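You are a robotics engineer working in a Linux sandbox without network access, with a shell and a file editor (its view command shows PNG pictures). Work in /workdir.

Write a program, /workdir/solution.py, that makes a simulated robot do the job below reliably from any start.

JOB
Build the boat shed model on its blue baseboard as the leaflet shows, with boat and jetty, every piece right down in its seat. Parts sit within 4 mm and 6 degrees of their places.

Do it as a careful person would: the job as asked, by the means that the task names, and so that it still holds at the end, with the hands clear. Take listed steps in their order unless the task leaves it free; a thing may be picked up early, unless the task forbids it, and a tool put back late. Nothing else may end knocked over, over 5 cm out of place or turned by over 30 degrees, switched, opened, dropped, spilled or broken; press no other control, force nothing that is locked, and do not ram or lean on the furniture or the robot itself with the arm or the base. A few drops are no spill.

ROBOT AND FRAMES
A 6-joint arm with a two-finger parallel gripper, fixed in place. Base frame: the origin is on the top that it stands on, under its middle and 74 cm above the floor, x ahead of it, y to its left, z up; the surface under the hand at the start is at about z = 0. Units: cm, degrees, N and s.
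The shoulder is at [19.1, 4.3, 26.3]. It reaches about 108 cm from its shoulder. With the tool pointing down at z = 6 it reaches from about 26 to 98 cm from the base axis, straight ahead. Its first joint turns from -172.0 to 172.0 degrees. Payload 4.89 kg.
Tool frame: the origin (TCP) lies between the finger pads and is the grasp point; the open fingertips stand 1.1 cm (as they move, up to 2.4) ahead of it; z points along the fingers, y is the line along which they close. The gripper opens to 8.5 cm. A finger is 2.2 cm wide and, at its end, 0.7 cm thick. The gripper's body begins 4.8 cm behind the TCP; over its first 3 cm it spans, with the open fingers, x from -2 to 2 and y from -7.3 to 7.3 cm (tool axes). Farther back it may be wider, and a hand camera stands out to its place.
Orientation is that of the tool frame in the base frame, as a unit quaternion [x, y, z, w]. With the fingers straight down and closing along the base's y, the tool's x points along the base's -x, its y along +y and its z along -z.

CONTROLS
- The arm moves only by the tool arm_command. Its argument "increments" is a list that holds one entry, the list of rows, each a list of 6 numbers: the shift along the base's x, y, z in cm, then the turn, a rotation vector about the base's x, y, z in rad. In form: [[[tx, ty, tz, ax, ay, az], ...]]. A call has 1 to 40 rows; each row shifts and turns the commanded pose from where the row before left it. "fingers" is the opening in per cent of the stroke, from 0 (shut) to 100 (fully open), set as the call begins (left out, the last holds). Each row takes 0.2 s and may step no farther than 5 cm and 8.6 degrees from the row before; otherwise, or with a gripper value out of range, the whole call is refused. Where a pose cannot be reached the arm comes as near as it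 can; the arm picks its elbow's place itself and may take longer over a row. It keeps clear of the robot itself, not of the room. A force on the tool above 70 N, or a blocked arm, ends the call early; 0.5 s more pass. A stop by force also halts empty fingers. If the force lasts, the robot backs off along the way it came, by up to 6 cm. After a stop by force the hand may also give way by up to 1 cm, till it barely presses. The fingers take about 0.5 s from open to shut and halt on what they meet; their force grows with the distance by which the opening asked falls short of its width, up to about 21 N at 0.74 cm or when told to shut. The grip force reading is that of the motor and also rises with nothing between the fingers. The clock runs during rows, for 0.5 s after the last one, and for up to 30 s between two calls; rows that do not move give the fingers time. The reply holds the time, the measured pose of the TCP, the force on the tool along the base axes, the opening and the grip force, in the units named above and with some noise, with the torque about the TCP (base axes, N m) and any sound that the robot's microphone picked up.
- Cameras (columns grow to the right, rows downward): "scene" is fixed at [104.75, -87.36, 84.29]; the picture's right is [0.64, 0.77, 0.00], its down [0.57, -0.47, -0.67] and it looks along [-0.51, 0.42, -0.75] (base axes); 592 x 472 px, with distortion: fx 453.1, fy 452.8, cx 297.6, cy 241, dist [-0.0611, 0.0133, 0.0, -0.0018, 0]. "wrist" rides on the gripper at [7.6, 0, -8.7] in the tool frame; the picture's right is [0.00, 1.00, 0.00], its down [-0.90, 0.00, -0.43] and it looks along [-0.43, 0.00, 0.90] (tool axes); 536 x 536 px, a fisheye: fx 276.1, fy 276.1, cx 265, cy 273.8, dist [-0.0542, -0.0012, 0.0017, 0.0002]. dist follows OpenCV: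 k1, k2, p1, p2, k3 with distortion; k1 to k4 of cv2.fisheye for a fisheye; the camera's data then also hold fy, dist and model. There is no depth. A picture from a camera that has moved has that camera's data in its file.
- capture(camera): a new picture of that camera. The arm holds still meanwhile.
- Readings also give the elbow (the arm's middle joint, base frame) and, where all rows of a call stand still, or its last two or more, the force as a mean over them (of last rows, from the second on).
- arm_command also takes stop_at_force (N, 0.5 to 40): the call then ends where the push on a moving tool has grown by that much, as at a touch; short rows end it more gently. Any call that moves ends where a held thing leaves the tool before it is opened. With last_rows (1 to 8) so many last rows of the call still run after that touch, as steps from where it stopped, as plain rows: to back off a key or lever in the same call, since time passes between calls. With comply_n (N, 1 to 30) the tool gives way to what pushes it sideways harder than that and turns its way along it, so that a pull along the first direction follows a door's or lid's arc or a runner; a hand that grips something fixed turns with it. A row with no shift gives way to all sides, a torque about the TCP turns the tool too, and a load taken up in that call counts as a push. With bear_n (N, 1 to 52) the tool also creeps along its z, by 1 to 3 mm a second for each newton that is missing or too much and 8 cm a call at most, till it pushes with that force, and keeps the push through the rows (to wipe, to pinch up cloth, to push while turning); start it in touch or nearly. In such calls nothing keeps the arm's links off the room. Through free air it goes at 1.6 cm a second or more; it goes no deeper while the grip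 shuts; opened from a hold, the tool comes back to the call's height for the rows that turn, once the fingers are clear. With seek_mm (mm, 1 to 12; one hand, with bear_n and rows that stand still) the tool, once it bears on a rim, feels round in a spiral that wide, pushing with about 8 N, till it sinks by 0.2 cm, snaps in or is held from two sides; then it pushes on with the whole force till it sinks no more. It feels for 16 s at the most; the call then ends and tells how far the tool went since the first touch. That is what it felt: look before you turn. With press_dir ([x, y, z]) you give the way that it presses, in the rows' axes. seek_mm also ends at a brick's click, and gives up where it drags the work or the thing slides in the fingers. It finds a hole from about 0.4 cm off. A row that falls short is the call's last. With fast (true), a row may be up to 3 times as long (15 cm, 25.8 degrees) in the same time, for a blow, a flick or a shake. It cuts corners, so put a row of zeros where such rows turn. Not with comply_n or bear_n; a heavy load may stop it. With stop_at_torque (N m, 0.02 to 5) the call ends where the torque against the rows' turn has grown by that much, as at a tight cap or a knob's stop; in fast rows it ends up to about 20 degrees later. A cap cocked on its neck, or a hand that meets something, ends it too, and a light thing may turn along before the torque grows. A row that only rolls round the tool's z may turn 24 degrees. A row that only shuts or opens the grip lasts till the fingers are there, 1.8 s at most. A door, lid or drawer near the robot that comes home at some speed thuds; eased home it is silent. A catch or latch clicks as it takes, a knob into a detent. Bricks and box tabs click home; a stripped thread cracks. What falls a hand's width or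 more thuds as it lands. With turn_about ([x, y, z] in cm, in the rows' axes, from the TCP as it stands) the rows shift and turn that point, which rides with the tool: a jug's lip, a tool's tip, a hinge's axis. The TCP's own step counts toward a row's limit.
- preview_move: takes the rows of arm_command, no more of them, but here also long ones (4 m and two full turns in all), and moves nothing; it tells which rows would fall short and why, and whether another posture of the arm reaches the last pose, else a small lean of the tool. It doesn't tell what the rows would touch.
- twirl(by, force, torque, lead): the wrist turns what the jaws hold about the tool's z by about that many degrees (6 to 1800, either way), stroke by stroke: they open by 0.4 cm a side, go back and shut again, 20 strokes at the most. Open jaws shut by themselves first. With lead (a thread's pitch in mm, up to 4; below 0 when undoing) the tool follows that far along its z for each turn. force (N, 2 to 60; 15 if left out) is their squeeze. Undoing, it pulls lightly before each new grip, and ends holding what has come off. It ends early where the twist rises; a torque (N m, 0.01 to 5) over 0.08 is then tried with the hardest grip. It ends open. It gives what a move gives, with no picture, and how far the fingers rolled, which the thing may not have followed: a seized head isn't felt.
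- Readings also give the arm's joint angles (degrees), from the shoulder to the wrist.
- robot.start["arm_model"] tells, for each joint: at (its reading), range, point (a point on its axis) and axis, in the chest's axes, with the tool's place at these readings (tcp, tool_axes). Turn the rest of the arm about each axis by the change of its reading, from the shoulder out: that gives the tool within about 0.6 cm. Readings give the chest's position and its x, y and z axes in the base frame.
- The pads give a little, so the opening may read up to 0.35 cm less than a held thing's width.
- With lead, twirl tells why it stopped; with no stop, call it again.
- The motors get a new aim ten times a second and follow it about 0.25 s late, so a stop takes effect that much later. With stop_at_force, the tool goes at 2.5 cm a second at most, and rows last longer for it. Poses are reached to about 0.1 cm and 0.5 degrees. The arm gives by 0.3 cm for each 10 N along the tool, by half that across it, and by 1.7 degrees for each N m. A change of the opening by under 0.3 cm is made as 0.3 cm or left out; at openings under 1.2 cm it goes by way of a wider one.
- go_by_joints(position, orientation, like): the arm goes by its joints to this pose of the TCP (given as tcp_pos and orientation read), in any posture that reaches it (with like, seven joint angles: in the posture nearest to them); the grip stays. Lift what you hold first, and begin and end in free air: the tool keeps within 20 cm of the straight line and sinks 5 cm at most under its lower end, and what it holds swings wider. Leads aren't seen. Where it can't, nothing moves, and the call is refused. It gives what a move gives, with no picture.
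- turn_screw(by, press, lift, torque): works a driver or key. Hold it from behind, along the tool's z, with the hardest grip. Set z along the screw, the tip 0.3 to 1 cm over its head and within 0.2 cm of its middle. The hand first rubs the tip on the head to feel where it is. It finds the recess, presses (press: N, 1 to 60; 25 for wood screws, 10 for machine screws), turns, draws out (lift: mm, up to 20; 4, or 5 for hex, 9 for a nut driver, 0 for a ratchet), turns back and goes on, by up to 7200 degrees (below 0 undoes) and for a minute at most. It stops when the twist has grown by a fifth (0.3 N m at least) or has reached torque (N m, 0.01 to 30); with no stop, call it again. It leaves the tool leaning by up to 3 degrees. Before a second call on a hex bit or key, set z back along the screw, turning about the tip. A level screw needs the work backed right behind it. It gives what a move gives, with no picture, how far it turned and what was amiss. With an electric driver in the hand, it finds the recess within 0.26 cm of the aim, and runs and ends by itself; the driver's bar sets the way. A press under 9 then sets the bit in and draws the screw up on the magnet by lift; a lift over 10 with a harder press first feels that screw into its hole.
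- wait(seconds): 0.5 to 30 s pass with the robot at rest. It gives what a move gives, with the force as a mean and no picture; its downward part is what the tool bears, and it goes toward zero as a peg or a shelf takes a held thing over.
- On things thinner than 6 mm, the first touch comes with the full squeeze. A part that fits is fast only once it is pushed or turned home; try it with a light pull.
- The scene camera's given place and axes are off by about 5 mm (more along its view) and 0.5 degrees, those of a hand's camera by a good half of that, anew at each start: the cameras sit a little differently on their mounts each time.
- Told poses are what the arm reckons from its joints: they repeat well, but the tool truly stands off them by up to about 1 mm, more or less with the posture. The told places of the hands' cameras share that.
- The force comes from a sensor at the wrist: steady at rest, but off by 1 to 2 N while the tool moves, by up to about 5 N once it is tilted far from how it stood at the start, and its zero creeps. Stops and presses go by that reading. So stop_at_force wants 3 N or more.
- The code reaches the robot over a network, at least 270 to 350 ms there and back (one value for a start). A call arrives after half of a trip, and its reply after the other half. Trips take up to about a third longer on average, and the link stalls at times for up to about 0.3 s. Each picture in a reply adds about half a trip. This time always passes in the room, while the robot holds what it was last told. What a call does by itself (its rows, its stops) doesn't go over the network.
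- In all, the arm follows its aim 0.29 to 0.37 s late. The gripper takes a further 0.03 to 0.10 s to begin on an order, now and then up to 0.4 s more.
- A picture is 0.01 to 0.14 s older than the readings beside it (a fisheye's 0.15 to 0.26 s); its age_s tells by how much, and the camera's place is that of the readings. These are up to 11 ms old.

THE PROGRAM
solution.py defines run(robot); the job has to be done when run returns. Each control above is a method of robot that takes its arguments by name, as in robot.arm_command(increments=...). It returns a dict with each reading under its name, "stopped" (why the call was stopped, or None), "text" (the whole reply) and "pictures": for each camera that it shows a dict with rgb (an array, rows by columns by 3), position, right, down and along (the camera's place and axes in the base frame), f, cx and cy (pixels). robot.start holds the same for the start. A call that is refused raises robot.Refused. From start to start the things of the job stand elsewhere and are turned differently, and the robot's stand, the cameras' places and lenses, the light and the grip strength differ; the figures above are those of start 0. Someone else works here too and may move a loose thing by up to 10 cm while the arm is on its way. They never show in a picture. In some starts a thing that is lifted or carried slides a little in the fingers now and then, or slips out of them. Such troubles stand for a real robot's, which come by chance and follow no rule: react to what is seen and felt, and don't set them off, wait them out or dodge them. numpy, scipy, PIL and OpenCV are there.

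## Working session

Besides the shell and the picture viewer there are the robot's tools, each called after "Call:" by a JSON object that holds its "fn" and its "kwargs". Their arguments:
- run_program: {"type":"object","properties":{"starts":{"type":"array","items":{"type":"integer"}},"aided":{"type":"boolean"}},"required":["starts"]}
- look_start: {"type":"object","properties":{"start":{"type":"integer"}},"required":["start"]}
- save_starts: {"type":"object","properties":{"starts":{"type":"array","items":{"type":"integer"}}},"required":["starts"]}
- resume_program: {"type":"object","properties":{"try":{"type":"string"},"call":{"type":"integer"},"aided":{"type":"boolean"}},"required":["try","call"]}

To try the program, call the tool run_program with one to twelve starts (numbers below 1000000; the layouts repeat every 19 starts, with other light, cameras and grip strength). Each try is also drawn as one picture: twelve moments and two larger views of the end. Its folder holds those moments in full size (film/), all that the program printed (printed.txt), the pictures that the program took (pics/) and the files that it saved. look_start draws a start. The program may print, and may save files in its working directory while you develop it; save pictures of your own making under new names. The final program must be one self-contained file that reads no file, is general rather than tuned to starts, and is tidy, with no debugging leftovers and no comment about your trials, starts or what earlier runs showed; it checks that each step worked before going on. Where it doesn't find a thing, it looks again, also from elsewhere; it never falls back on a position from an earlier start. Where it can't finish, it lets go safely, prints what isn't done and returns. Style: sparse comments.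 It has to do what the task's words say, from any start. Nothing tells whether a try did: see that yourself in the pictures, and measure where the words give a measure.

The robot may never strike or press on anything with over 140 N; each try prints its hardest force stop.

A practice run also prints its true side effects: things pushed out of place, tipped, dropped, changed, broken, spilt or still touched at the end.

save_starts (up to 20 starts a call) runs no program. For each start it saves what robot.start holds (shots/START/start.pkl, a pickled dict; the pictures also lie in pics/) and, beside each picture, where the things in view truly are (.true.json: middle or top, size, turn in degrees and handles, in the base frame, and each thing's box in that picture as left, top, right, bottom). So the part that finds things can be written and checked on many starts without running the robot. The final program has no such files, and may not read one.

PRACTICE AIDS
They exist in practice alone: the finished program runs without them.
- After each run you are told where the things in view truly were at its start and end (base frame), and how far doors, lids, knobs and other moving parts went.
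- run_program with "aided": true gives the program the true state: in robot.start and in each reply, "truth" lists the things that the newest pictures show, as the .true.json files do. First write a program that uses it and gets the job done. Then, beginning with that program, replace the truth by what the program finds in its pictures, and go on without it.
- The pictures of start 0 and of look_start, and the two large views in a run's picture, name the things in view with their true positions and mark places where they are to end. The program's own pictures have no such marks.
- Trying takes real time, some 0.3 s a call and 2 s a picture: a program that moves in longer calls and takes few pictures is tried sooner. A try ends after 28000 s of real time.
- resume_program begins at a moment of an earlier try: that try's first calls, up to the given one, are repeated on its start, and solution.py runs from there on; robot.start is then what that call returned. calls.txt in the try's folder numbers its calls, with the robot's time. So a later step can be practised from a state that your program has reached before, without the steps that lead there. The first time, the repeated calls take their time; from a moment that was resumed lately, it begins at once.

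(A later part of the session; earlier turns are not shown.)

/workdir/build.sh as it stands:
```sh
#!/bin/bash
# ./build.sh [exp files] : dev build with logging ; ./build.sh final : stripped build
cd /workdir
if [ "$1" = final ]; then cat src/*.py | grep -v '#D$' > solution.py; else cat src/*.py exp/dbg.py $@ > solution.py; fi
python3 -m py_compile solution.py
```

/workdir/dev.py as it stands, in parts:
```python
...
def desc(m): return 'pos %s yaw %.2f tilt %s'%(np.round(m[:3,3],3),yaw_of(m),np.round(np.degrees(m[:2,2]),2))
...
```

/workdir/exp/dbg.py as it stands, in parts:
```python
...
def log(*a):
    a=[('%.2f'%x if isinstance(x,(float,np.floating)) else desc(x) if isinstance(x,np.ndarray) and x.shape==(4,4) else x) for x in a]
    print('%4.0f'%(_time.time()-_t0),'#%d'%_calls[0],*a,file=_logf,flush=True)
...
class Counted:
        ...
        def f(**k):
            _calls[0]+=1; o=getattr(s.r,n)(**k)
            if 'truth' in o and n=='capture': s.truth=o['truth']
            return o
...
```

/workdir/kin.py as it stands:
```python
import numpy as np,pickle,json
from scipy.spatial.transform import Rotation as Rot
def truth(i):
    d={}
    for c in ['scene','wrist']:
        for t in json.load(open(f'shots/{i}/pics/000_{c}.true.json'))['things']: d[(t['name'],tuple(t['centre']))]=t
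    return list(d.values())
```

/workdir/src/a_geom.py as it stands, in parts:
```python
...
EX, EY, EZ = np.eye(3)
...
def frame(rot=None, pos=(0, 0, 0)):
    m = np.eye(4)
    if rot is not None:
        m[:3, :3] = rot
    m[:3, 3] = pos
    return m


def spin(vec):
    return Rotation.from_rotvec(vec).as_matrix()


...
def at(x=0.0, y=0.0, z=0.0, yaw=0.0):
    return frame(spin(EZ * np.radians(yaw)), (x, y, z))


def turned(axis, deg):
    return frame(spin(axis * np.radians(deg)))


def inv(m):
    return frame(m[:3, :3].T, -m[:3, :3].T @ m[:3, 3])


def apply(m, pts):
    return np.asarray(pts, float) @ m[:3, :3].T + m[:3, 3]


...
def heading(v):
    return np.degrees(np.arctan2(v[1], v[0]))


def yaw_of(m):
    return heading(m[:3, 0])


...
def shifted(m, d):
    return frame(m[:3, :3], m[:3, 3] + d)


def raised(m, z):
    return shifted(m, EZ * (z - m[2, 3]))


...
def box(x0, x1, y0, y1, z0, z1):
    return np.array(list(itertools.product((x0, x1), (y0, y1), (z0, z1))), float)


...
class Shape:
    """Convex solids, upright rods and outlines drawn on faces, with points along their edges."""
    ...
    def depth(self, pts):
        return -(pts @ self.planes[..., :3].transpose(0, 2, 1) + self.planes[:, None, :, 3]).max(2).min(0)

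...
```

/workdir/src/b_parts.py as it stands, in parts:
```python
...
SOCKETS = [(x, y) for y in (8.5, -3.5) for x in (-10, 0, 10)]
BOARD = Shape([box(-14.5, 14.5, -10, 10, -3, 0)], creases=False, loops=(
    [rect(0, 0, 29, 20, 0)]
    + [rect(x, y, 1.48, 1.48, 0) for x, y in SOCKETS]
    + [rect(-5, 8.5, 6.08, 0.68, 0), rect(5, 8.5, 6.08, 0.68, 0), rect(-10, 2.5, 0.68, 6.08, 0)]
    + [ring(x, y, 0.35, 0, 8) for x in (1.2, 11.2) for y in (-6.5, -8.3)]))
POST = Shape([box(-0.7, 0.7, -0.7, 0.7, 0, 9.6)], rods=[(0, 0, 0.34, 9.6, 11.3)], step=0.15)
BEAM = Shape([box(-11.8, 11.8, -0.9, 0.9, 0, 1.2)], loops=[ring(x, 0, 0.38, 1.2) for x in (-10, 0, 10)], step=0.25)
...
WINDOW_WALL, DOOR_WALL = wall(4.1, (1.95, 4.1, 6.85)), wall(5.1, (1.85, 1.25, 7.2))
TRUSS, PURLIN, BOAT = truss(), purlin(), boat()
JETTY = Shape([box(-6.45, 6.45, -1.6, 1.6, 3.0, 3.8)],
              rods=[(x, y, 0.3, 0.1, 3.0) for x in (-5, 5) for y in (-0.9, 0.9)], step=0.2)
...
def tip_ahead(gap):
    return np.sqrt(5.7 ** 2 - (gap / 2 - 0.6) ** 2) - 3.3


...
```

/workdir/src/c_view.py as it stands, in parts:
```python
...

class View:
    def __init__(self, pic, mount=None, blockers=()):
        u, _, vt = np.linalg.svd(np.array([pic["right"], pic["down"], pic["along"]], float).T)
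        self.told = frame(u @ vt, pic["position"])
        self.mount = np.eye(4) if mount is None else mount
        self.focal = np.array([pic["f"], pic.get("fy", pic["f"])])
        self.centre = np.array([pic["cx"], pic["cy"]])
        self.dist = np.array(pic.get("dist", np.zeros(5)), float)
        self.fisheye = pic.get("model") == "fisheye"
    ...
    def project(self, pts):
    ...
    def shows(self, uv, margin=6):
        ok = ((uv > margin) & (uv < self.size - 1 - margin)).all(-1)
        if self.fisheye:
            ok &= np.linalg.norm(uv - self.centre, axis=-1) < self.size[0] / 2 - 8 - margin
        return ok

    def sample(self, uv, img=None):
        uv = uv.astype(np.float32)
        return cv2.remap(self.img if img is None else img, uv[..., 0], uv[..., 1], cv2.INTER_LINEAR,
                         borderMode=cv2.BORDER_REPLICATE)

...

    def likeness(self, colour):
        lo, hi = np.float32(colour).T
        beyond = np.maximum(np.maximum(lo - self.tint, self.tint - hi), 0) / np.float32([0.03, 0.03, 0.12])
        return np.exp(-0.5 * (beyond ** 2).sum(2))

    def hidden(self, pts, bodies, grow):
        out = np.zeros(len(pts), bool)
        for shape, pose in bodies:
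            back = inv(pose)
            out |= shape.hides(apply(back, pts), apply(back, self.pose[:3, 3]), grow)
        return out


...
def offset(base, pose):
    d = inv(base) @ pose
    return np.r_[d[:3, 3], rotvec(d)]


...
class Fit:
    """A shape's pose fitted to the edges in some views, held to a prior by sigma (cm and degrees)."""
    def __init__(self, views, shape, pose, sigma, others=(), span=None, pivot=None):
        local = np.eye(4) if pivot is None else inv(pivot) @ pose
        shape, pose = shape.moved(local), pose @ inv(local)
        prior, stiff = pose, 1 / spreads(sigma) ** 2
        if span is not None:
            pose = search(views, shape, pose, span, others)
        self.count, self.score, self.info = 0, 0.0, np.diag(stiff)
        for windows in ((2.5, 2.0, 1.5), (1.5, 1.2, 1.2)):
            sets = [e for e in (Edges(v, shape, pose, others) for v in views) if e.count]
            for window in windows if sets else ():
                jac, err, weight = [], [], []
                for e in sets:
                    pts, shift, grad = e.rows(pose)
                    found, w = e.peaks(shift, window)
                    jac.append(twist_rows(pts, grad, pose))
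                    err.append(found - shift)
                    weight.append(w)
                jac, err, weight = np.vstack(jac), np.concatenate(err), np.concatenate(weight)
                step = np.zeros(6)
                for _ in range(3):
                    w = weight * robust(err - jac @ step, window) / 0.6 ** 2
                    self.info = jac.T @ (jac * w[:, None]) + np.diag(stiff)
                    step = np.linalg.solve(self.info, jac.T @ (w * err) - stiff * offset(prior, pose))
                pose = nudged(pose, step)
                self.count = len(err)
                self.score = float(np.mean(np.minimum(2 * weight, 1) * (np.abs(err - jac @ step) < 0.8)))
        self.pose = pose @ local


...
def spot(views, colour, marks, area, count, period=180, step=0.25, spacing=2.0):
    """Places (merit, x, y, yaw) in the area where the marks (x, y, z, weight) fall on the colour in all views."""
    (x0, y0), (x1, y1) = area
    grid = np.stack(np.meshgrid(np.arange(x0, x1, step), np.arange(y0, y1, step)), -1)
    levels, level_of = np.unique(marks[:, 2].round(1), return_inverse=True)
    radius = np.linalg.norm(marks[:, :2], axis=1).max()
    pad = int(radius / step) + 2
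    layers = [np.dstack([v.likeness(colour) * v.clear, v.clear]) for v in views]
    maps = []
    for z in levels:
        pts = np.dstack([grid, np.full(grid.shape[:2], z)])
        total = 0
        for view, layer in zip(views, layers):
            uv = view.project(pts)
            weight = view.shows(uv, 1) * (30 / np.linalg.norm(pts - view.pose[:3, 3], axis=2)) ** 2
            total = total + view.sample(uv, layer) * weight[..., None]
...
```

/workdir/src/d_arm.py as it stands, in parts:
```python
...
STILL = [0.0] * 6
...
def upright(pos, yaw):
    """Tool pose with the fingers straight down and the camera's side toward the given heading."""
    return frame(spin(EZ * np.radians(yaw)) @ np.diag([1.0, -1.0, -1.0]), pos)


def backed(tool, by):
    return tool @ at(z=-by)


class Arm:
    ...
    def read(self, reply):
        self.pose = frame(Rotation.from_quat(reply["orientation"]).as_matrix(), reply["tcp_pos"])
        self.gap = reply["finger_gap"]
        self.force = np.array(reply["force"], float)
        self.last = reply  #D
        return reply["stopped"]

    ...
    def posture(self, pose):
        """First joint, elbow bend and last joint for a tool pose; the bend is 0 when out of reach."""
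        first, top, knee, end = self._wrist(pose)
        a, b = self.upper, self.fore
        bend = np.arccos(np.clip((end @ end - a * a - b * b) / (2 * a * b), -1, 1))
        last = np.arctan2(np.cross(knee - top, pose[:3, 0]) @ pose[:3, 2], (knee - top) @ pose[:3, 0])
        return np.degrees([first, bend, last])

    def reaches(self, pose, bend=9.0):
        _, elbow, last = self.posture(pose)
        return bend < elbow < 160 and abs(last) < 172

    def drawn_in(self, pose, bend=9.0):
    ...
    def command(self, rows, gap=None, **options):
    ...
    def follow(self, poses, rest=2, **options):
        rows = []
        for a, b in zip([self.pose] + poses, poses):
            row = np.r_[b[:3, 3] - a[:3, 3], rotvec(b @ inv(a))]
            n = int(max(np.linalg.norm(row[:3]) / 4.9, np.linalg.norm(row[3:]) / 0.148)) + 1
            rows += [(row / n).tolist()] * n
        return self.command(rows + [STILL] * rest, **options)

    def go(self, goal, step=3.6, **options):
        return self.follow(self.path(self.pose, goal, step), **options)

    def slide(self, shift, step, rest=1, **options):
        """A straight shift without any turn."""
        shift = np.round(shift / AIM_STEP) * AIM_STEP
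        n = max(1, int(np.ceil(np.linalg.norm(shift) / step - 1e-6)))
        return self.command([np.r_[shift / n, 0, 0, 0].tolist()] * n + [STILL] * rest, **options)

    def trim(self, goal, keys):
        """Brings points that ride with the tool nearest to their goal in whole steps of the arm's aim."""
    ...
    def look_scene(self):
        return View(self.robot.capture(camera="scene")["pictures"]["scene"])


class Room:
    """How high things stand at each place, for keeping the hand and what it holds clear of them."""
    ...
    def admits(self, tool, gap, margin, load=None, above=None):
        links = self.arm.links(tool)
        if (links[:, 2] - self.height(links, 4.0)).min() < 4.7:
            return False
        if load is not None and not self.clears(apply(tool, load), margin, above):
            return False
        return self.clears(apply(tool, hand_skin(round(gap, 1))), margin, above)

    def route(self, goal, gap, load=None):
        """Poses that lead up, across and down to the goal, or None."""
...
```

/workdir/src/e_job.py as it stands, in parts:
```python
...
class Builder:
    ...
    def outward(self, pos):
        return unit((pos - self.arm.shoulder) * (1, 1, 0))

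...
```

```bash
cd /workdir; python3 - <<'E'
s=open('src/c_view.py').read()
s=s.replace('''        self.count, self.score, self.info = 0, 0.0, np.diag(stiff)
''','''        self.count, self.score, self.support = 0, 0.0, np.zeros(6)
''')
s=s.replace('''                    self.info = jac.T @ (jac * w[:, None]) + np.diag(stiff)
                    step = np.linalg.solve(self.info, jac.T @ (w * err) - stiff * offset(prior, pose))
''','''                    info = jac.T @ (jac * w[:, None]) + np.diag(stiff)
                    step = np.linalg.solve(info, jac.T @ (w * err) - stiff * offset(prior, pose))
''')
s=s.replace('''                self.count = len(err)
                self.score = float(np.mean(np.minimum(2 * weight, 1) * (np.abs(err - jac @ step) < 0.8)))
''','''                agree = np.minimum(2 * weight, 1) * (np.abs(err - jac @ step) < 0.8)
                self.count, self.score = len(err), float(agree.mean())
                self.support = agree @ jac ** 2 / ((jac ** 2).sum(0) + 1e-9)
''')
s=s.replace('''    def hidden(self, pts, bodies, grow):''','''    def share(self, colour, pts, others):
        """How many of the points are in sight, and the share of them that shows the colour."""
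        uv = self.project(pts)[None]
        seen = (self.shows(uv) & (self.sample(uv, self.clear) > 0.9))[0] & ~self.hidden(pts, others, 0.05)
        return seen.sum(), match(self.sample(uv, self.tint)[0], colour)[seen].sum()

    def hidden(self, pts, bodies, grow):''')
i=s.index('    def likeness'); j=s.index('    def share')
s=s[:i]+s[j:]
s=s.replace('v.likeness(colour)','match(v.tint, colour)')
s=s.replace('''class View:''','''def match(tint, colour):
    lo, hi = np.float32(colour).T
    beyond = np.maximum(np.maximum(lo - tint, tint - hi), 0) / np.float32([0.03, 0.03, 0.12])
    return np.exp(-0.5 * (beyond ** 2).sum(-1))


class View:''')
s=s.replace('"""How many of the points are in sight, and the share of them that shows the colour."""','"""How many of the points are in sight, and how many of these show the colour."""')
open('src/c_view.py','w').write(s)
E
cat > src/e_kit.py <<'E'


# ---------------------------------------------------------------- kinds of parts, their grips and the leaflet's steps
# A colour is a range of each of the three channels of View.tint.

BLUE = (-0.08, 0.02), (0.16, 0.28), (0.0, 0.75)
PINE = (0.24, 0.33), (-0.26, -0.08), (-0.8, 0.6)
TAN = (0.32, 0.43), (-0.45, -0.14), (-1.2, 0.6)
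RED = (0.6, 1.3), (-0.15, 0.12), (-2.3, -0.1)
WHITE = (0.12, 0.2), (0.0, 0.14), (0.1, 1.1)
TEAK = (0.37, 0.62), (-0.3, 0.0), (-1.2, 0.35)
WALNUT = (0.26, 0.48), (-0.25, 0.06), (-2.1, 0.1)
BOARD_MARKS = np.array([(0, 0, 3, 1)] + [(x, y, 3, 1) for x in (-13.5, -7, 7, 13.5) for y in (-9.3, -5, 0, 5, 9.3)])


class Grip:
    """A tool pose in a part's frame. A firm grip is good for seating the part, any other only for carrying it."""

    def __init__(self, centre, past, width, cost, flip, pitch=0.0, roll=0.0, skew=0.0, firm=True):
        tool = at(*centre) @ turned(EX, roll) @ turned(EY, pitch) @ upright((0, 0, 0), flip + skew)
        self.tool = backed(tool, tip_ahead(width) - past)
        self.width, self.firm, self.square = width, firm, not (roll or skew)
        self.cost = cost + abs(pitch) / 15 + abs(roll) / 3 + abs(skew) / 2
        self.desc = (centre, past, flip, pitch, roll, skew)  #D


def plain_grips(width, *places):
    return [Grip((x, 0, z), 0, width, cost + (0.4 if x * (90 - flip) < 0 else 0), flip, pitch)
            for x, z, cost in places for flip in (0, 180) for pitch in (0, -12, 12)]


def boat_grips():
    grips = []
    for x, flip, pitch, roll, skew in itertools.product(
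            (-0.9, -2.2, 0.3, -3.4), (0, 180), range(-40, 41, 5), (0, -6, 6, -12, 12), (0, -8, 8)):
        low = 0.5 + 1.1 * np.sin(np.radians(abs(pitch))) + 2.2 * np.sin(np.radians(abs(roll)))
        past = (1.7 - low) / np.cos(np.radians(pitch))
        firm = not (roll or skew) and x > -3 and abs(pitch) <= 15
        grips.append(Grip((x, 0, 1.7), past, 3.8, abs(x + 0.9) / 3, flip, pitch, roll, skew, firm))
    return grips


def jetty_grips():
    grips = []
    for x, flip, pitch, roll, skew in itertools.product(
            (0, -1.8, 1.8, -3.6, 3.6, -5.2, 5.2), (0, 180), range(-36, 37, 6), range(-25, 26, 5), (0, -8, 8)):
        past = 1.0 + 1.4 * np.sin(np.radians(abs(roll)))
        firm = not (roll or skew) and abs(x) < 2 and abs(pitch) <= 15
        grips.append(Grip((x, 0, 3.4), past, 3.2, abs(x) / 3, flip, pitch, roll, skew, firm))
    return grips


class Kind:
    """A kind of part: how it looks, how it is stored (foot, rack) and how it goes in (keys, entry)."""

    def __init__(self, name, shape, colour, grips, keys, entry, levels, foot=0.0, rack=None, period=180):
        self.name, self.shape, self.colour = name, shape, colour
        self.grips = sorted(grips, key=lambda g: g.cost)
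        self.keys, self.entry = np.array(keys, float), entry
        self.foot, self.period = foot, period
        self.turns = [at(yaw=yaw) for yaw in range(0, 360, period)]
        self.rack = rack and Shape([box(-rack[0], rack[0], -rack[1], rack[1], -foot, rack[2] - foot)], creases=False)
        pts = np.array(list(itertools.product(np.arange(-12, 12.1, 0.25), np.arange(-2, 2.1, 0.25), levels)))
        pts = pts[shape.depth(pts) > 0.22]
        self.inside = spread_out(pts, 24)


def spread_out(pts, most):
    chosen = [pts[np.linalg.norm(pts[:, :2], axis=1).argmin()]]
    away = np.linalg.norm(pts - chosen[0], axis=1)
    while len(chosen) < most and away.max() > 0.8:
        chosen.append(pts[away.argmax()])
        away = np.minimum(away, np.linalg.norm(pts - chosen[-1], axis=1))
    return np.array(chosen)


def both_ends(x, z=0.0):
    return [(-x, 0, z), (x, 0, z)]


SOCKET_DEPTH = 1.6
BEAM_LEVEL = 9.6 - SOCKET_DEPTH
TRUSS_LEVEL = BEAM_LEVEL + 1.2
WALL_GRIPS = plain_grips(0.6, (0, 6.0, 0), (-1.5, 6.0, 1), (1.5, 6.0, 1))

jetty = Kind("jetty", JETTY, TEAK, jetty_grips(), both_ends(5), 1.2, (3.5,))
rowing_boat = Kind("boat", BOAT, WHITE, boat_grips(), both_ends(2.5), 0.7, (2.0,), period=360)
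door_wall = Kind("door wall", DOOR_WALL, RED, WALL_GRIPS, both_ends(3), 1.2, (2.6, 8.0), 0.5, (6.5, 2.8, 1.5))
window_wall = Kind("window wall", WINDOW_WALL, RED, WALL_GRIPS, both_ends(3), 1.2, (2.6, 8.0), 0.5, (6.5, 2.8, 1.5))
post = Kind("post", POST, PINE, plain_grips(1.4, (0, 7.2, 0), (0, 8.1, 1)), both_ends(0.7), SOCKET_DEPTH,
            (2.6, 4.6, 6.6, 9.1), 0.4, (2.8, 2.8, 1.8), period=90)
beam = Kind("beam", BEAM, TAN, plain_grips(1.8, *[(x, 0.25, abs(x) / 3) for x in (0, -2, 2, -4, 4)]),
            both_ends(10), 2.0, (0.9,))
roof_truss = Kind("truss", TRUSS, PINE, plain_grips(1.4, (0, 3.4, 0), (0, 4.2, 1)), both_ends(6), 0.8,
                  (0.9, 2.4, 3.9, 5.4), 0.4, (9.8, 3.0, 0.8))
roof_purlin = Kind("purlin", PURLIN, WALNUT,
                   plain_grips(1.2, *[(x, 0.35, abs(x) / 3) for x in (-2.6, 2.6, -4, 4, -5.5, 5.5, -7, 7)]),
                   both_ends(10), 1.8, (1.5,))

# Seats in the baseboard's frame, in the leaflet's order.
STEPS = ([(jetty, at(6.2, -7.4, -1.2)), (rowing_boat, at(2.95, 2.5, 0)), (door_wall, at(-10, 2.5, -1.2, 90))]
         + [(window_wall, at(x, 8.5, -1.2)) for x in (-5, 5)]
         + [(post, at(x, y, -SOCKET_DEPTH)) for x, y in SOCKETS]
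         + [(beam, at(0, y, BEAM_LEVEL)) for y in (8.5, -3.5)]
         + [(roof_truss, at(x, 2.5, TRUSS_LEVEL, 90)) for x in (-10, 0, 10)]
         + [(roof_purlin, at(0, 2.5 + y, TRUSS_LEVEL + z)) for y, z in ((4.6, 2.6), (-4.6, 2.6), (0, 5.5))])
KINDS = [roof_truss, beam, roof_purlin, door_wall, window_wall, post, jetty, rowing_boat]
E
cat > src/f_job.py <<'E'


# ---------------------------------------------------------------- the job

class Failed(Exception):
    pass


class Part:
    def __init__(self, kind, pose):
        self.kind, self.pose, self.seat = kind, pose, None

    @property
    def middle(self):
        return apply(self.pose, self.kind.shape.middle)


def around(pos, radius):
    return pos[:2] - radius, pos[:2] + radius


class Builder:
    def __init__(self, robot):
        self.arm = Arm(robot)
        self.board = None
        self.parts, self.racks = [], []
        self.held, self.hold = None, None

    # -------- what is where

    def bodies(self, without=None):
        for part in self.parts:
            if part.seat is not None:
                part.pose = self.board @ part.seat
        if self.held:
            self.held.pose = self.arm.pose @ self.hold
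        return [(p.kind.shape, p.pose) for p in self.parts if p is not without]

    def fixtures(self):
        return self.racks + ([] if self.board is None else [(BOARD, self.board)])

    def room(self, without=None):
        return Room(self.arm, self.bodies(without or self.held) + self.fixtures())

    def loose(self, kind):
        return [p for p in self.parts if p.kind is kind and p.seat is None]

    def wanted(self, kind):
        return sum(k is kind for k, _ in STEPS) - sum(p.kind is kind for p in self.parts)

    # -------- getting about

    def travel(self, goal, gap=None):
        arm = self.arm
        load = apply(self.hold, self.held.kind.shape.skin) if self.held else None
        poses = self.room().route(goal, max(arm.gap, gap or 0), load)
        if poses is None:
            raise Failed("no clear way for the hand")
        return arm.follow(poses, gap=gap)

    def vantage(self, pos, height, turn):
        """A pose over a place with the camera's side turned away from the robot's by turn; it leans to reach far."""
        out = self.arm.outward(pos)
        for lean in range(0, 31, 5):
            rot = spin(np.cross(out, EZ) * np.radians(lean)) @ upright((0, 0, 0), heading(out) + 180 + turn)[:3, :3]
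            pose = frame(rot, (pos[0], pos[1], height))
            if self.arm.posture(pose)[1] > 20:
                break
        return self.arm.drawn_in(pose, 20)

    def look_from(self, pos, height, turn):
        self.travel(self.vantage(pos, height, turn), None if self.held else 8.5)
        return self.arm.look()

    # -------- finding the baseboard

    def board_in(self, view, area):
        others = self.bodies() if self.held else []
        for _, x, y, yaw in spot([view], BLUE, BOARD_MARKS, area, 1, step=0.5):
            fits = [Fit([view], BOARD, at(x, y, 3, yaw + turn), (2, 2, 0.5, 0.6, 0.6, 4), span=(1.6, 1.6, 0.3, 0, 0, 4))
                    for turn in (0, 180)]
            best = max(fits, key=lambda f: f.score)
            if best.score > 0.7 and best.count > 300:
                return at(*best.pose[:2, 3], 3, yaw_of(best.pose))

    def find_board(self):
        arm = self.arm
        first = heading(arm.outward(arm.pose[:3, 3]))
        for turn in (0, 35, 70, -35):
            seen = spot([arm.look_scene()], BLUE, BOARD_MARKS, around(arm.shoulder, 105), 1, step=0.5)
            places = [np.array([x, y, 0]) for merit, x, y, _ in seen if merit > 0.45]
            for place in places + [arm.shoulder + apply(at(yaw=first + turn), (55, 0, 0))]:
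                board = self.board_in(self.look_from(place, 36, 0), around(arm.pose[:3, 3], 40))
                if board is not None:
                    return board
        raise Failed("the baseboard was not found")

    def calibrate(self):
        arm, views = self.arm, []
        self.board = self.find_board()
        for turn, pitch in ((-125, 0), (-45, 22), (40, -12), (125, 10)):
            self.travel(self.vantage(self.board[:3, 3], 18, turn) @ turned(EY, pitch))
            views.append(arm.look())
        self.board, rms = calibrate(views, BOARD, self.board, arm.mount)
        log('calib', self.board, rms, offset(np.eye(4), arm.mount))  #D

    # -------- finding parts

    def tinted(self, views, kind, pose, others):
        seen, right = np.sum([v.share(kind.colour, apply(pose, kind.inside), others) for v in views], 0)
        return right / max(seen, 3)

    def detect(self, views, kind, area):
        """Adds the parts of a kind that the views show and that are not known yet."""
        marks = np.c_[kind.inside + EZ * kind.foot, np.ones(len(kind.inside))]
        if kind is rowing_boat:
            marks = np.vstack([marks, [(x, y, 2, -2) for x in (-5, 0, 5) for y in (-4.5, 4.5)]])
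        slim = kind is post
        turns = (0, 30, 60) if slim else range(0, kind.period, 180)
        guesses = [[at(x, y, kind.foot, yaw + turn) for turn in turns]
                   for _, x, y, yaw in spot(views, kind.colour, marks, area, len(self.loose(kind)) + self.wanted(kind) + 4)]
        while self.wanted(kind):
            others, fits = self.bodies() + self.fixtures(), []
            for poses in guesses:
                free = [p for p in poses if not self.taken(kind, p)]
                tries = [Fit(views, kind.shape, p, (1, 1, 0.05, 0.2, 0.2, 10), others,
                             (0.8, 0.8, 0, 0, 0, 15 if slim else 5)) for p in free]
                fits += sorted(tries, key=lambda f: -f.score)[:1]
            known = len(self.parts)
            for fit in sorted(fits, key=lambda f: -f.score):
                tint = self.tinted(views, kind, fit.pose, others)
                log('  cand', kind.name, fit.pose, fit.score, fit.count, fit.support, tint)  #D
                if (fit.score > 0.62 and fit.count > 150 and fit.support[:2].min() > 0.45 and tint > 0.5
                        and self.wanted(kind) and not self.taken(kind, fit.pose)):
                    self.parts.append(Part(kind, at(*fit.pose[:2, 3], kind.foot, yaw_of(fit.pose))))
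                    if kind.rack:
                        self.racks.append((kind.rack, self.parts[-1].pose))
                    log('found', kind.name, fit.pose, fit.score)  #D
            if len(self.parts) == known:
                break

    def taken(self, kind, pose):
        pts = apply(pose, kind.inside)
        return any((shape.depth(apply(inv(where), pts)) > -0.6).mean() > 0.3
                   for shape, where in self.bodies() + [(BOARD, self.board)])

    def survey(self):
        arm, views = self.arm, []
        bearing = heading(arm.outward(self.board[:3, 3]))
        rounds = (((34, 22, 90), (36, -6, -50), (58, 18, 80), (78, 14, 60), (96, 14, 140), (96, -4, -140), (78, -6, -70)),
                  ((88, 4, -110), (70, 4, 0), (46, 6, 130), (40, 28, 20)),
                  ((50, -25, -90), (75, -22, -120), (100, -18, 150), (100, 25, -150), (70, 30, 120)))
        for stations in rounds:
            for radius, aside, turn in stations:
                place = arm.shoulder + apply(at(yaw=bearing + aside), (radius, 0, 0))
                views.append(self.look_from(place, 28, turn))
            for kind in KINDS:
                if self.wanted(kind):
                    self.detect(views, kind, around(self.board[:3, 3], 62))
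            if not any(map(self.wanted, KINDS)):
                return

    # -------- picking

    def opening(self, room, tool, width):
        """The widest opening with which the hand can come down to this grip, or None."""
        if not all(self.arm.reaches(p) for p in (tool, shifted(tool, EZ * 5))):
            return None
        if room.admits(tool, width, 0.2):
            return next((width + extra for extra in (2.2, 1.3, 0.7) if room.admits(tool, width + extra, 0.2)), None)

    def targets(self, room, kind, hold, width, seat):
        """The seat's equivalent turns that the hand can serve while it holds the part that way."""
        for turn in kind.turns:
            tool = self.board @ seat @ turn @ inv(hold)
            if self.arm.reaches(tool, 20) and room.admits(tool, width + 0.6, 0.2):
                yield seat @ turn

    def plan(self, part, seat):
        """A tool pose and opening to take the part with, and whether it can go straight to its seat from there."""
        kind, room, plans = part.kind, self.room(part), []
        for grip in kind.grips:
            if plans and grip.cost > min(plans, key=lambda p: p[0])[0]:
                break
            for turn in kind.turns[:max(1, len(kind.turns) // 2)]:
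                tool = part.pose @ turn @ grip.tool
                gap = self.opening(room, tool, grip.width)
                if gap:
                    direct = grip.firm and any(True for _ in self.targets(room, kind, inv(grip.tool), grip.width, seat))
                    awkward = abs(self.arm.posture(tool)[2]) / 900 + (0.3 if gap < grip.width + 1 else 0)
                    plans.append((grip.cost + awkward + (0 if direct else 3), turn, grip, gap, direct))
        if not plans:
            raise Failed(f"the {kind.name} lies where the hand cannot take it")
        return min(plans, key=lambda p: p[0])[1:]

    def hover(self, part, tool):
        top = apply(part.pose, part.kind.shape.corners)[:, 2].max()
        room = self.room()
        for rise in np.arange(max(0.0, top + 4.0 - tool[2, 3]), 25):
            pose = self.arm.drawn_in(shifted(tool, EZ * rise))
            if room.admits(pose, 6.0, 0.8):
                break
        return pose

    def refit(self, part, views):
        kind, others = part.kind, self.bodies(part) + self.fixtures()
        fit = Fit(views, kind.shape, part.pose, (1, 1, 0.04, 0.15, 0.15, 6), others, (1.0, 1.0, 0, 0, 0, 5))
        tint = self.tinted(views, kind, fit.pose, others)
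        log('refit', kind.name, inv(part.pose) @ fit.pose, fit.score, fit.count, fit.support, tint)  #D
        if fit.score > 0.55 and fit.count > 40 and fit.support[:2].min() > 0.35 and tint > 0.4:
            part.pose = fit.pose
            return True

    def pick(self, part, seat):
        arm = self.arm
        turn, grip, gap, direct = self.plan(part, seat)
        log('plan', part.kind.name, grip.desc, gap, direct)  #D
        self.travel(self.hover(part, part.pose @ turn @ grip.tool), 6.0)
        if not self.refit(part, [arm.look()]):
            raise Failed("lost")
        part.pose = part.pose @ turn
        tool = part.pose @ grip.tool
        arm.go(arm.drawn_in(raised(tool, arm.pose[2, 3])), gap=gap, rest=3)
        arm.go(shifted(tool, EZ * 0.1), step=0.5, stop_at_force=8)
        arm.trim(tool, np.array([(0, 0, 2.0)]))
        hold = inv(arm.pose) @ part.pose
        arm.grip(0)
        log('gripped', arm.gap, arm.force, inv(grip.tool) @ inv(hold))  #D
        if abs(arm.gap - grip.width) > 0.4:
            raise Failed("missed")
        if grip.square:
            seen = inv(hold)
            hold = inv(frame(grip.tool[:3, :3], (seen[0, 3], 0, seen[2, 3])))
        self.held, self.hold, self.width = part, hold, arm.gap
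        arm.slide(EZ * 3.0, 0.5)
        return direct

    # -------- seating

    def check_hold(self, view):
        part = self.held
        pivot = self.arm.pose @ at(z=tip_ahead(self.width) - 1)
        others = self.bodies(part) + [(BOARD, self.board)]
        fit = Fit([view], part.kind.shape, part.pose, (0.1, 0.05, 0.08, 0.3, 1.0, 0.4), others,
                  (0.3, 0.1, 0.3, 0, 2, 0), pivot)
        log('  hold', offset(pivot, fit.pose @ inv(part.pose) @ pivot) * (1, 1, 1, 57, 57, 57), fit.score, fit.count, fit.support)  #D
        if fit.score > 0.5:
            self.hold = inv(self.arm.pose) @ fit.pose

    def check_board(self, view, span=(0.8, 0.8, 0, 0, 0, 2)):
        level = at(*self.board[:2, 3], 3, yaw_of(self.board))
        fit = Fit([view], BOARD, level, (1, 1, 0.1, 0.15, 0.15, 2), self.bodies(), span)
        log('  board', inv(self.board) @ fit.pose, fit.score, fit.count, fit.support)  #D
        if fit.score > 0.6:
            self.board = fit.pose
            return True

    def over(self, seat, height):
        return self.board @ at(z=height) @ seat @ inv(self.hold)

    def left(self, seat):
        """The held part's key points relative to their places in the seat, in the baseboard's axes."""
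        keys = self.held.kind.keys
        return apply(inv(self.board) @ self.arm.pose @ self.hold, keys) - apply(seat, keys)

    def aim(self, seat, height):
        view = self.arm.look()
        self.check_hold(view)
        if not self.check_board(view):
            raise Failed("board lost")
        self.arm.trim(self.over(seat, height), apply(self.hold, self.held.kind.keys))
        log('  aimed', self.left(seat).ravel())  #D

    def insert(self, seat):
        arm, part = self.arm, self.held
        kind = part.kind
        seats = list(self.targets(self.room(), kind, self.hold, self.width, seat)) or [seat @ t for t in kind.turns]
        seat = min(seats, key=lambda s: abs(arm.posture(self.over(s, 0))[2]))
        self.travel(self.over(seat, kind.entry + 2.0))
        self.aim(seat, kind.entry + 0.5)
        self.aim(seat, kind.entry + 0.5)
        for force in (4, 10, 20):
            arm.slide(-EZ * (self.left(seat)[:, 2].mean() + 1.2), 0.1, stop_at_force=force)
            log('  down', force, self.left(seat).ravel(), arm.force, arm.last['text'][-100:] if 'ound' in arm.last['text'] else '')  #D
            if self.left(seat)[:, 2].mean() > kind.entry - 0.3:
                arm.command([STILL] * 4, bear_n=10, seek_mm=3)
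                log('  seek', self.left(seat).ravel(), arm.force, arm.last['text'])  #D
        self.check_hold(arm.look())
        log('  seated', self.left(seat).ravel(), arm.force)  #D
        self.release()
        part.seat = seat
        view = arm.look()
        self.check_board(view)
        fit = Fit([view], kind.shape, self.board @ seat, (0.3, 0.3, 0.5, 1, 1, 2), self.bodies(part) + [(BOARD, self.board)], (0.3, 0.3, 0.8, 0, 0, 1))
        log('  after', inv(self.board) @ fit.pose, fit.score)  #D

    def release(self):
        arm, part = self.arm, self.held
        self.bodies()
        arm.grip(self.width + 0.9)
        self.held = None
        top = apply(part.pose, part.kind.shape.corners)[:, 2].max()
        arm.slide(EZ * (top + 4.0 - arm.pose[2, 3]), 1.0, rest=2)

    def stage(self):
        """Sets the held part down on a free stretch of the baseboard, to take it anew."""
        arm, part = self.arm, self.held
        room = self.room()
        places = [self.board @ at(x, y, 0, yaw) for x, y in ((-7, -7), (-3, 5.8)) for yaw in (0, 180)]
        for place in places:
            tool = place @ inv(self.hold)
            if arm.reaches(tool, 20) and room.admits(tool, self.width + 1, 0.2):
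                break
        self.travel(shifted(tool, EZ * 3))
        view = arm.look()
        self.check_hold(view)
        arm.go(shifted(place @ inv(self.hold), EZ * 1))
        arm.slide(-EZ * 2, 0.1, stop_at_force=3)
        log('staged', inv(self.board) @ arm.pose @ self.hold)  #D
        self.release()
        part.pose = at(*part.pose[:2, 3], 3, yaw_of(part.pose))

    def fit_part(self, kind, seat):
        for _ in range(3):
            part = min(self.loose(kind), key=lambda p: np.linalg.norm(p.middle - self.board[:3, 3]))
            if self.pick(part, seat):
                return self.insert(seat)
            self.stage()

    def build(self):
        self.calibrate()
        self.survey()
        for kind, seat in STEPS:
            self.fit_part(kind, seat)
E
rm src/e_job.py
cat > exp/e3.py <<'E'


import pickle,traceback
def run(robot):
    robot=Counted(robot); b=Builder(robot); a=b.arm; L=[]
    look=a.look
    def look2():
        v=look(); L.append((a.pose,a.gap)); return v
    a.look=look2
    try:
        b.calibrate(); b.survey()
        # probe the boat
        boat=b.loose(rowing_boat)[0]
        t=boat.pose@upright((-1.5,0,8),0)
        if not a.reaches(t): t=boat.pose@upright((-1.5,0,8),180)
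        b.travel(t,6.0); b.refit(boat,[a.look()]); a.grip(0)
        for x,y in ((-1.55,0),(.35,0)):
            q=boat.pose@at(x,y,5.4); a.go(frame(t[:3,:3],q[:3,3]))
            a.slide(-EZ*3,.1,stop_at_force=3); log('probe',x,y,a.pose[2,3]-tip_ahead(0),a.force); a.slide(EZ*3,1)
        for kind,seat in STEPS:
            try: b.fit_part(kind,seat)
            except Failed as e:
                log('FAILED',e)
                if b.held: break
    except Exception: traceback.print_exc()
    pickle.dump((L,a.mount,b.board),open('log.pkl','wb'))
E
./build.sh exp/e3.py; sed -i 's/^src=.*/src="".join(open(f).read() for f in sorted(glob.glob("\/workdir\/src\/*.py")))\nlog=lambda *a: print(*[("%.2f"%x if isinstance(x,(float,np.floating)) else desc(x) if isinstance(x,np.ndarray) and x.shape==(4,4) else x) for x in a])/' dev.py
cat > t11.py <<'E'
from dev import *
from kin import truth
import time
class R: pass
for i in range(19):
    r=R(); r.start=pickle.load(open('shots/%d/start.pkl'%i,'rb')); b=Builder(r)
    T=at(yaw=135)
    for t in truth(i):
        if 'baseboard' in t['name']: b.board=at(*t['centre'][:2],3,t['yaw'])
        for n,k in (('rowing',rowing_boat),('jetty',jetty)):
            if n in t['name'] and not b.loose(k): b.parts.append(Part(k,at(*t['centre'][:2],0,t['yaw'])))
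    for u in (-90.2,-85.5,-80.8):
        for v in (11,15.85): b.parts.append(Part(post,T@at(u,v,.4))); b.racks.append((post.rack,b.parts[-1].pose))
    for v,k in ((2.45,door_wall),(-2.5,window_wall),(-7.57,window_wall)): b.parts.append(Part(k,T@at(-85.5,v,.5))); b.racks.append((k.rack,b.parts[-1].pose))
    o='%d'%i
    for k,seat in STEPS[:2]:
        t0=time.time()
        try:
            turn,g,gap,direct=b.plan(b.loose(k)[0],seat); o+=' | %s x %.1f flip %d pitch %d roll %d skew %d gap %.1f %s j6 %.0f'%(k.name,g.desc[0][0],*g.desc[2:],gap,direct,b.arm.posture(b.loose(k)[0].pose@turn@g.tool)[2])
        except Failed as e: o+=' | %s NONE'%k.name
        o+=' %.1fs'%(time.time()-t0)
    print(o)
E
time python3 t11.py
```

```text
0 | jetty x -1.8 flip 0 pitch -12 roll 0 skew 0 gap 5.4 True j6 127 0.1s | boat x -3.4 flip 0 pitch 0 roll -12 skew 0 gap 4.5 False j6 80 0.2s
1 | jetty x -5.2 flip 180 pitch -36 roll 0 skew 0 gap 5.4 False j6 42 0.1s | boat x -2.2 flip 180 pitch -15 roll 0 skew 0 gap 6.0 True j6 -18 0.0s
2 | jetty x 0.0 flip 180 pitch 0 roll 15 skew 0 gap 5.4 False j6 87 0.3s | boat x 0.3 flip 0 pitch -15 roll 0 skew -8 gap 6.0 False j6 -166 0.2s
3 | jetty x -1.8 flip 180 pitch -36 roll 0 skew 0 gap 5.4 False j6 -55 0.1s | boat x -0.9 flip 0 pitch 25 roll 6 skew 0 gap 6.0 False j6 -78 0.1s
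4 | jetty x 0.0 flip 180 pitch -24 roll 0 skew 0 gap 5.4 False j6 -8 0.1s | boat x -0.9 flip 180 pitch -10 roll -12 skew 0 gap 6.0 False j6 -84 0.2s
5 | jetty x 0.0 flip 0 pitch 6 roll -10 skew 0 gap 5.4 False j6 72 0.2s | boat NONE 0.1s
6 | jetty x 0.0 flip 180 pitch 0 roll 10 skew 0 gap 5.4 False j6 74 0.2s | boat x -0.9 flip 180 pitch -10 roll 0 skew 0 gap 6.0 True j6 -43 0.0s
7 | jetty x 1.8 flip 0 pitch 36 roll 0 skew 0 gap 5.4 False j6 16 0.1s | boat NONE 0.1s
8 | jetty x 0.0 flip 0 pitch 12 roll 0 skew 0 gap 5.4 True j6 -56 0.0s | boat x -0.9 flip 180 pitch 0 roll 0 skew 0 gap 6.0 True j6 34 0.0s
9 | jetty x 0.0 flip 180 pitch -12 roll -15 skew 0 gap 5.4 False j6 -89 0.3s | boat x -0.9 flip 180 pitch -35 roll 0 skew 0 gap 6.0 False j6 -16 0.1s
10 | jetty x 0.0 flip 0 pitch 12 roll 0 skew 0 gap 5.4 True j6 -11 0.0s | boat x -0.9 flip 0 pitch 35 roll 12 skew 0 gap 6.0 False j6 -81 0.1s
11 | jetty x 5.2 flip 0 pitch 30 roll -10 skew 0 gap 5.4 False j6 59 0.3s | boat x -0.9 flip 180 pitch -30 roll -6 skew 0 gap 6.0 False j6 -2 0.1s
12 | jetty x -5.2 flip 180 pitch -18 roll 25 skew 0 gap 5.4 False j6 58 0.4s | boat x -0.9 flip 180 pitch 0 roll 12 skew 0 gap 6.0 False j6 82 0.1s
13 | jetty x 0.0 flip 0 pitch 12 roll 0 skew 0 gap 5.4 True j6 3 0.0s | boat NONE 0.1s
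14 | jetty x 0.0 flip 180 pitch -36 roll 0 skew 0 gap 5.4 False j6 -42 0.1s | boat x -0.9 flip 0 pitch 30 roll 0 skew 0 gap 6.0 False j6 10 0.1s
15 | jetty x 0.0 flip 180 pitch -30 roll 0 skew 0 gap 5.4 False j6 -42 0.1s | boat x -0.9 flip 0 pitch 25 roll 0 skew 0 gap 6.0 False j6 30 0.1s
16 | jetty x 0.0 flip 0 pitch 0 roll -10 skew 0 gap 5.4 False j6 79 0.3s | boat NONE 0.1s
17 | jetty x 3.6 flip 0 pitch 36 roll 5 skew 0 gap 5.4 False j6 -80 0.3s | boat x -0.9 flip 180 pitch 30 roll -6 skew 0 gap 6.0 False j6 -159 0.1s
18 | jetty x 0.0 flip 180 pitch 18 roll 0 skew 0 gap 5.4 False j6 122 0.1s | boat x -0.9 flip 0 pitch 20 roll 6 skew 0 gap 6.0 False j6 -84 0.2s
real	0m6.655s
user	0m6.655s
sys	0m0.091s
```

Call:
{"fn": "run_program", "kwargs": {"starts": [8], "aided": true}}

```text
start 8: the program ran to its end; ended at 153 s after 47 calls; force stops 0; side effects: none; picture: runs/007_start8/film.png
truly, at the start (base frame, cm): boat shed baseboard middle [34.6, -49.6, 1.9], turned 130.0 degrees; model post middle [52.6, -75.0, 6.2], turned 135.0 degrees; model post middle [49.2, -71.7, 6.2], turned 135.0 degrees; model post middle [45.9, -68.4, 6.2], turned 135.0 degrees; model post middle [56.0, -71.6, 6.2], turned 135.0 degrees; model post middle [52.6, -68.3, 6.2], turned 135.0 degrees; model post middle [49.3, -65.0, 6.2], turned 135.0 degrees; model window wall middle [65.8, -55.1, 4.7], turned 135.0 degrees; model window wall middle [62.2, -58.7, 4.7], turned 135.0 degrees; model door wall middle [58.7, -62.2, 4.7], turned 135.0 degrees; model rowing boat middle [35.1, -83.6, 1.2], turned -113.0 degrees; model jetty middle [72.6, -67.7, 1.9], turned -180.0 degrees; model wall beam middle [49.0, -30.1, 0.6], turned 133.0 degrees; model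 wall beam middle [46.0, -36.9, 0.6], turned 140.0 degrees; model roof truss middle [19.5, -35.0, 3.8], turned 135.0 degrees; model roof truss middle [15.6, -31.1, 3.8], turned 135.0 degrees
truly, at the end (base frame, cm): boat shed baseboard middle [34.6, -49.6, 1.9], turned 130.0 degrees; model post middle [52.6, -75.0, 6.2], turned 135.0 degrees; model post middle [49.2, -71.7, 6.2], turned 135.0 degrees; model post middle [45.9, -68.4, 6.2], turned 135.0 degrees; model post middle [56.0, -71.6, 6.2], turned 135.0 degrees; model post middle [52.6, -68.3, 6.2], turned 135.0 degrees; model post middle [49.3, -65.0, 6.2], turned 135.0 degrees; model window wall middle [65.8, -55.1, 4.7], turned 135.0 degrees; model window wall middle [62.2, -58.7, 4.7], turned 135.0 degrees; model door wall middle [58.7, -62.2, 4.7], turned 135.0 degrees; model rowing boat middle [35.1, -83.6, 1.2], turned -113.0 degrees; model jetty middle [72.6, -67.7, 1.9], turned -180.0 degrees; model wall beam middle [49.0, -30.1, 0.6], turned 133.0 degrees; model wall beam middle [46.0, -36.9, 0.6], turned 140.0 degrees; model roof truss middle [19.5, -35.0, 3.8], turned 135.0 degrees; model roof truss middle [15.6, -31.1, 3.8], turned 135.0 degrees
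Traceback (most recent call last):
  File "solution.py", line 1233, in run
    boat=b.loose(rowing_boat)[0]
         ~~~~~~~~~~~~~~~~~~~~^^^
IndexError: list index out of range
```

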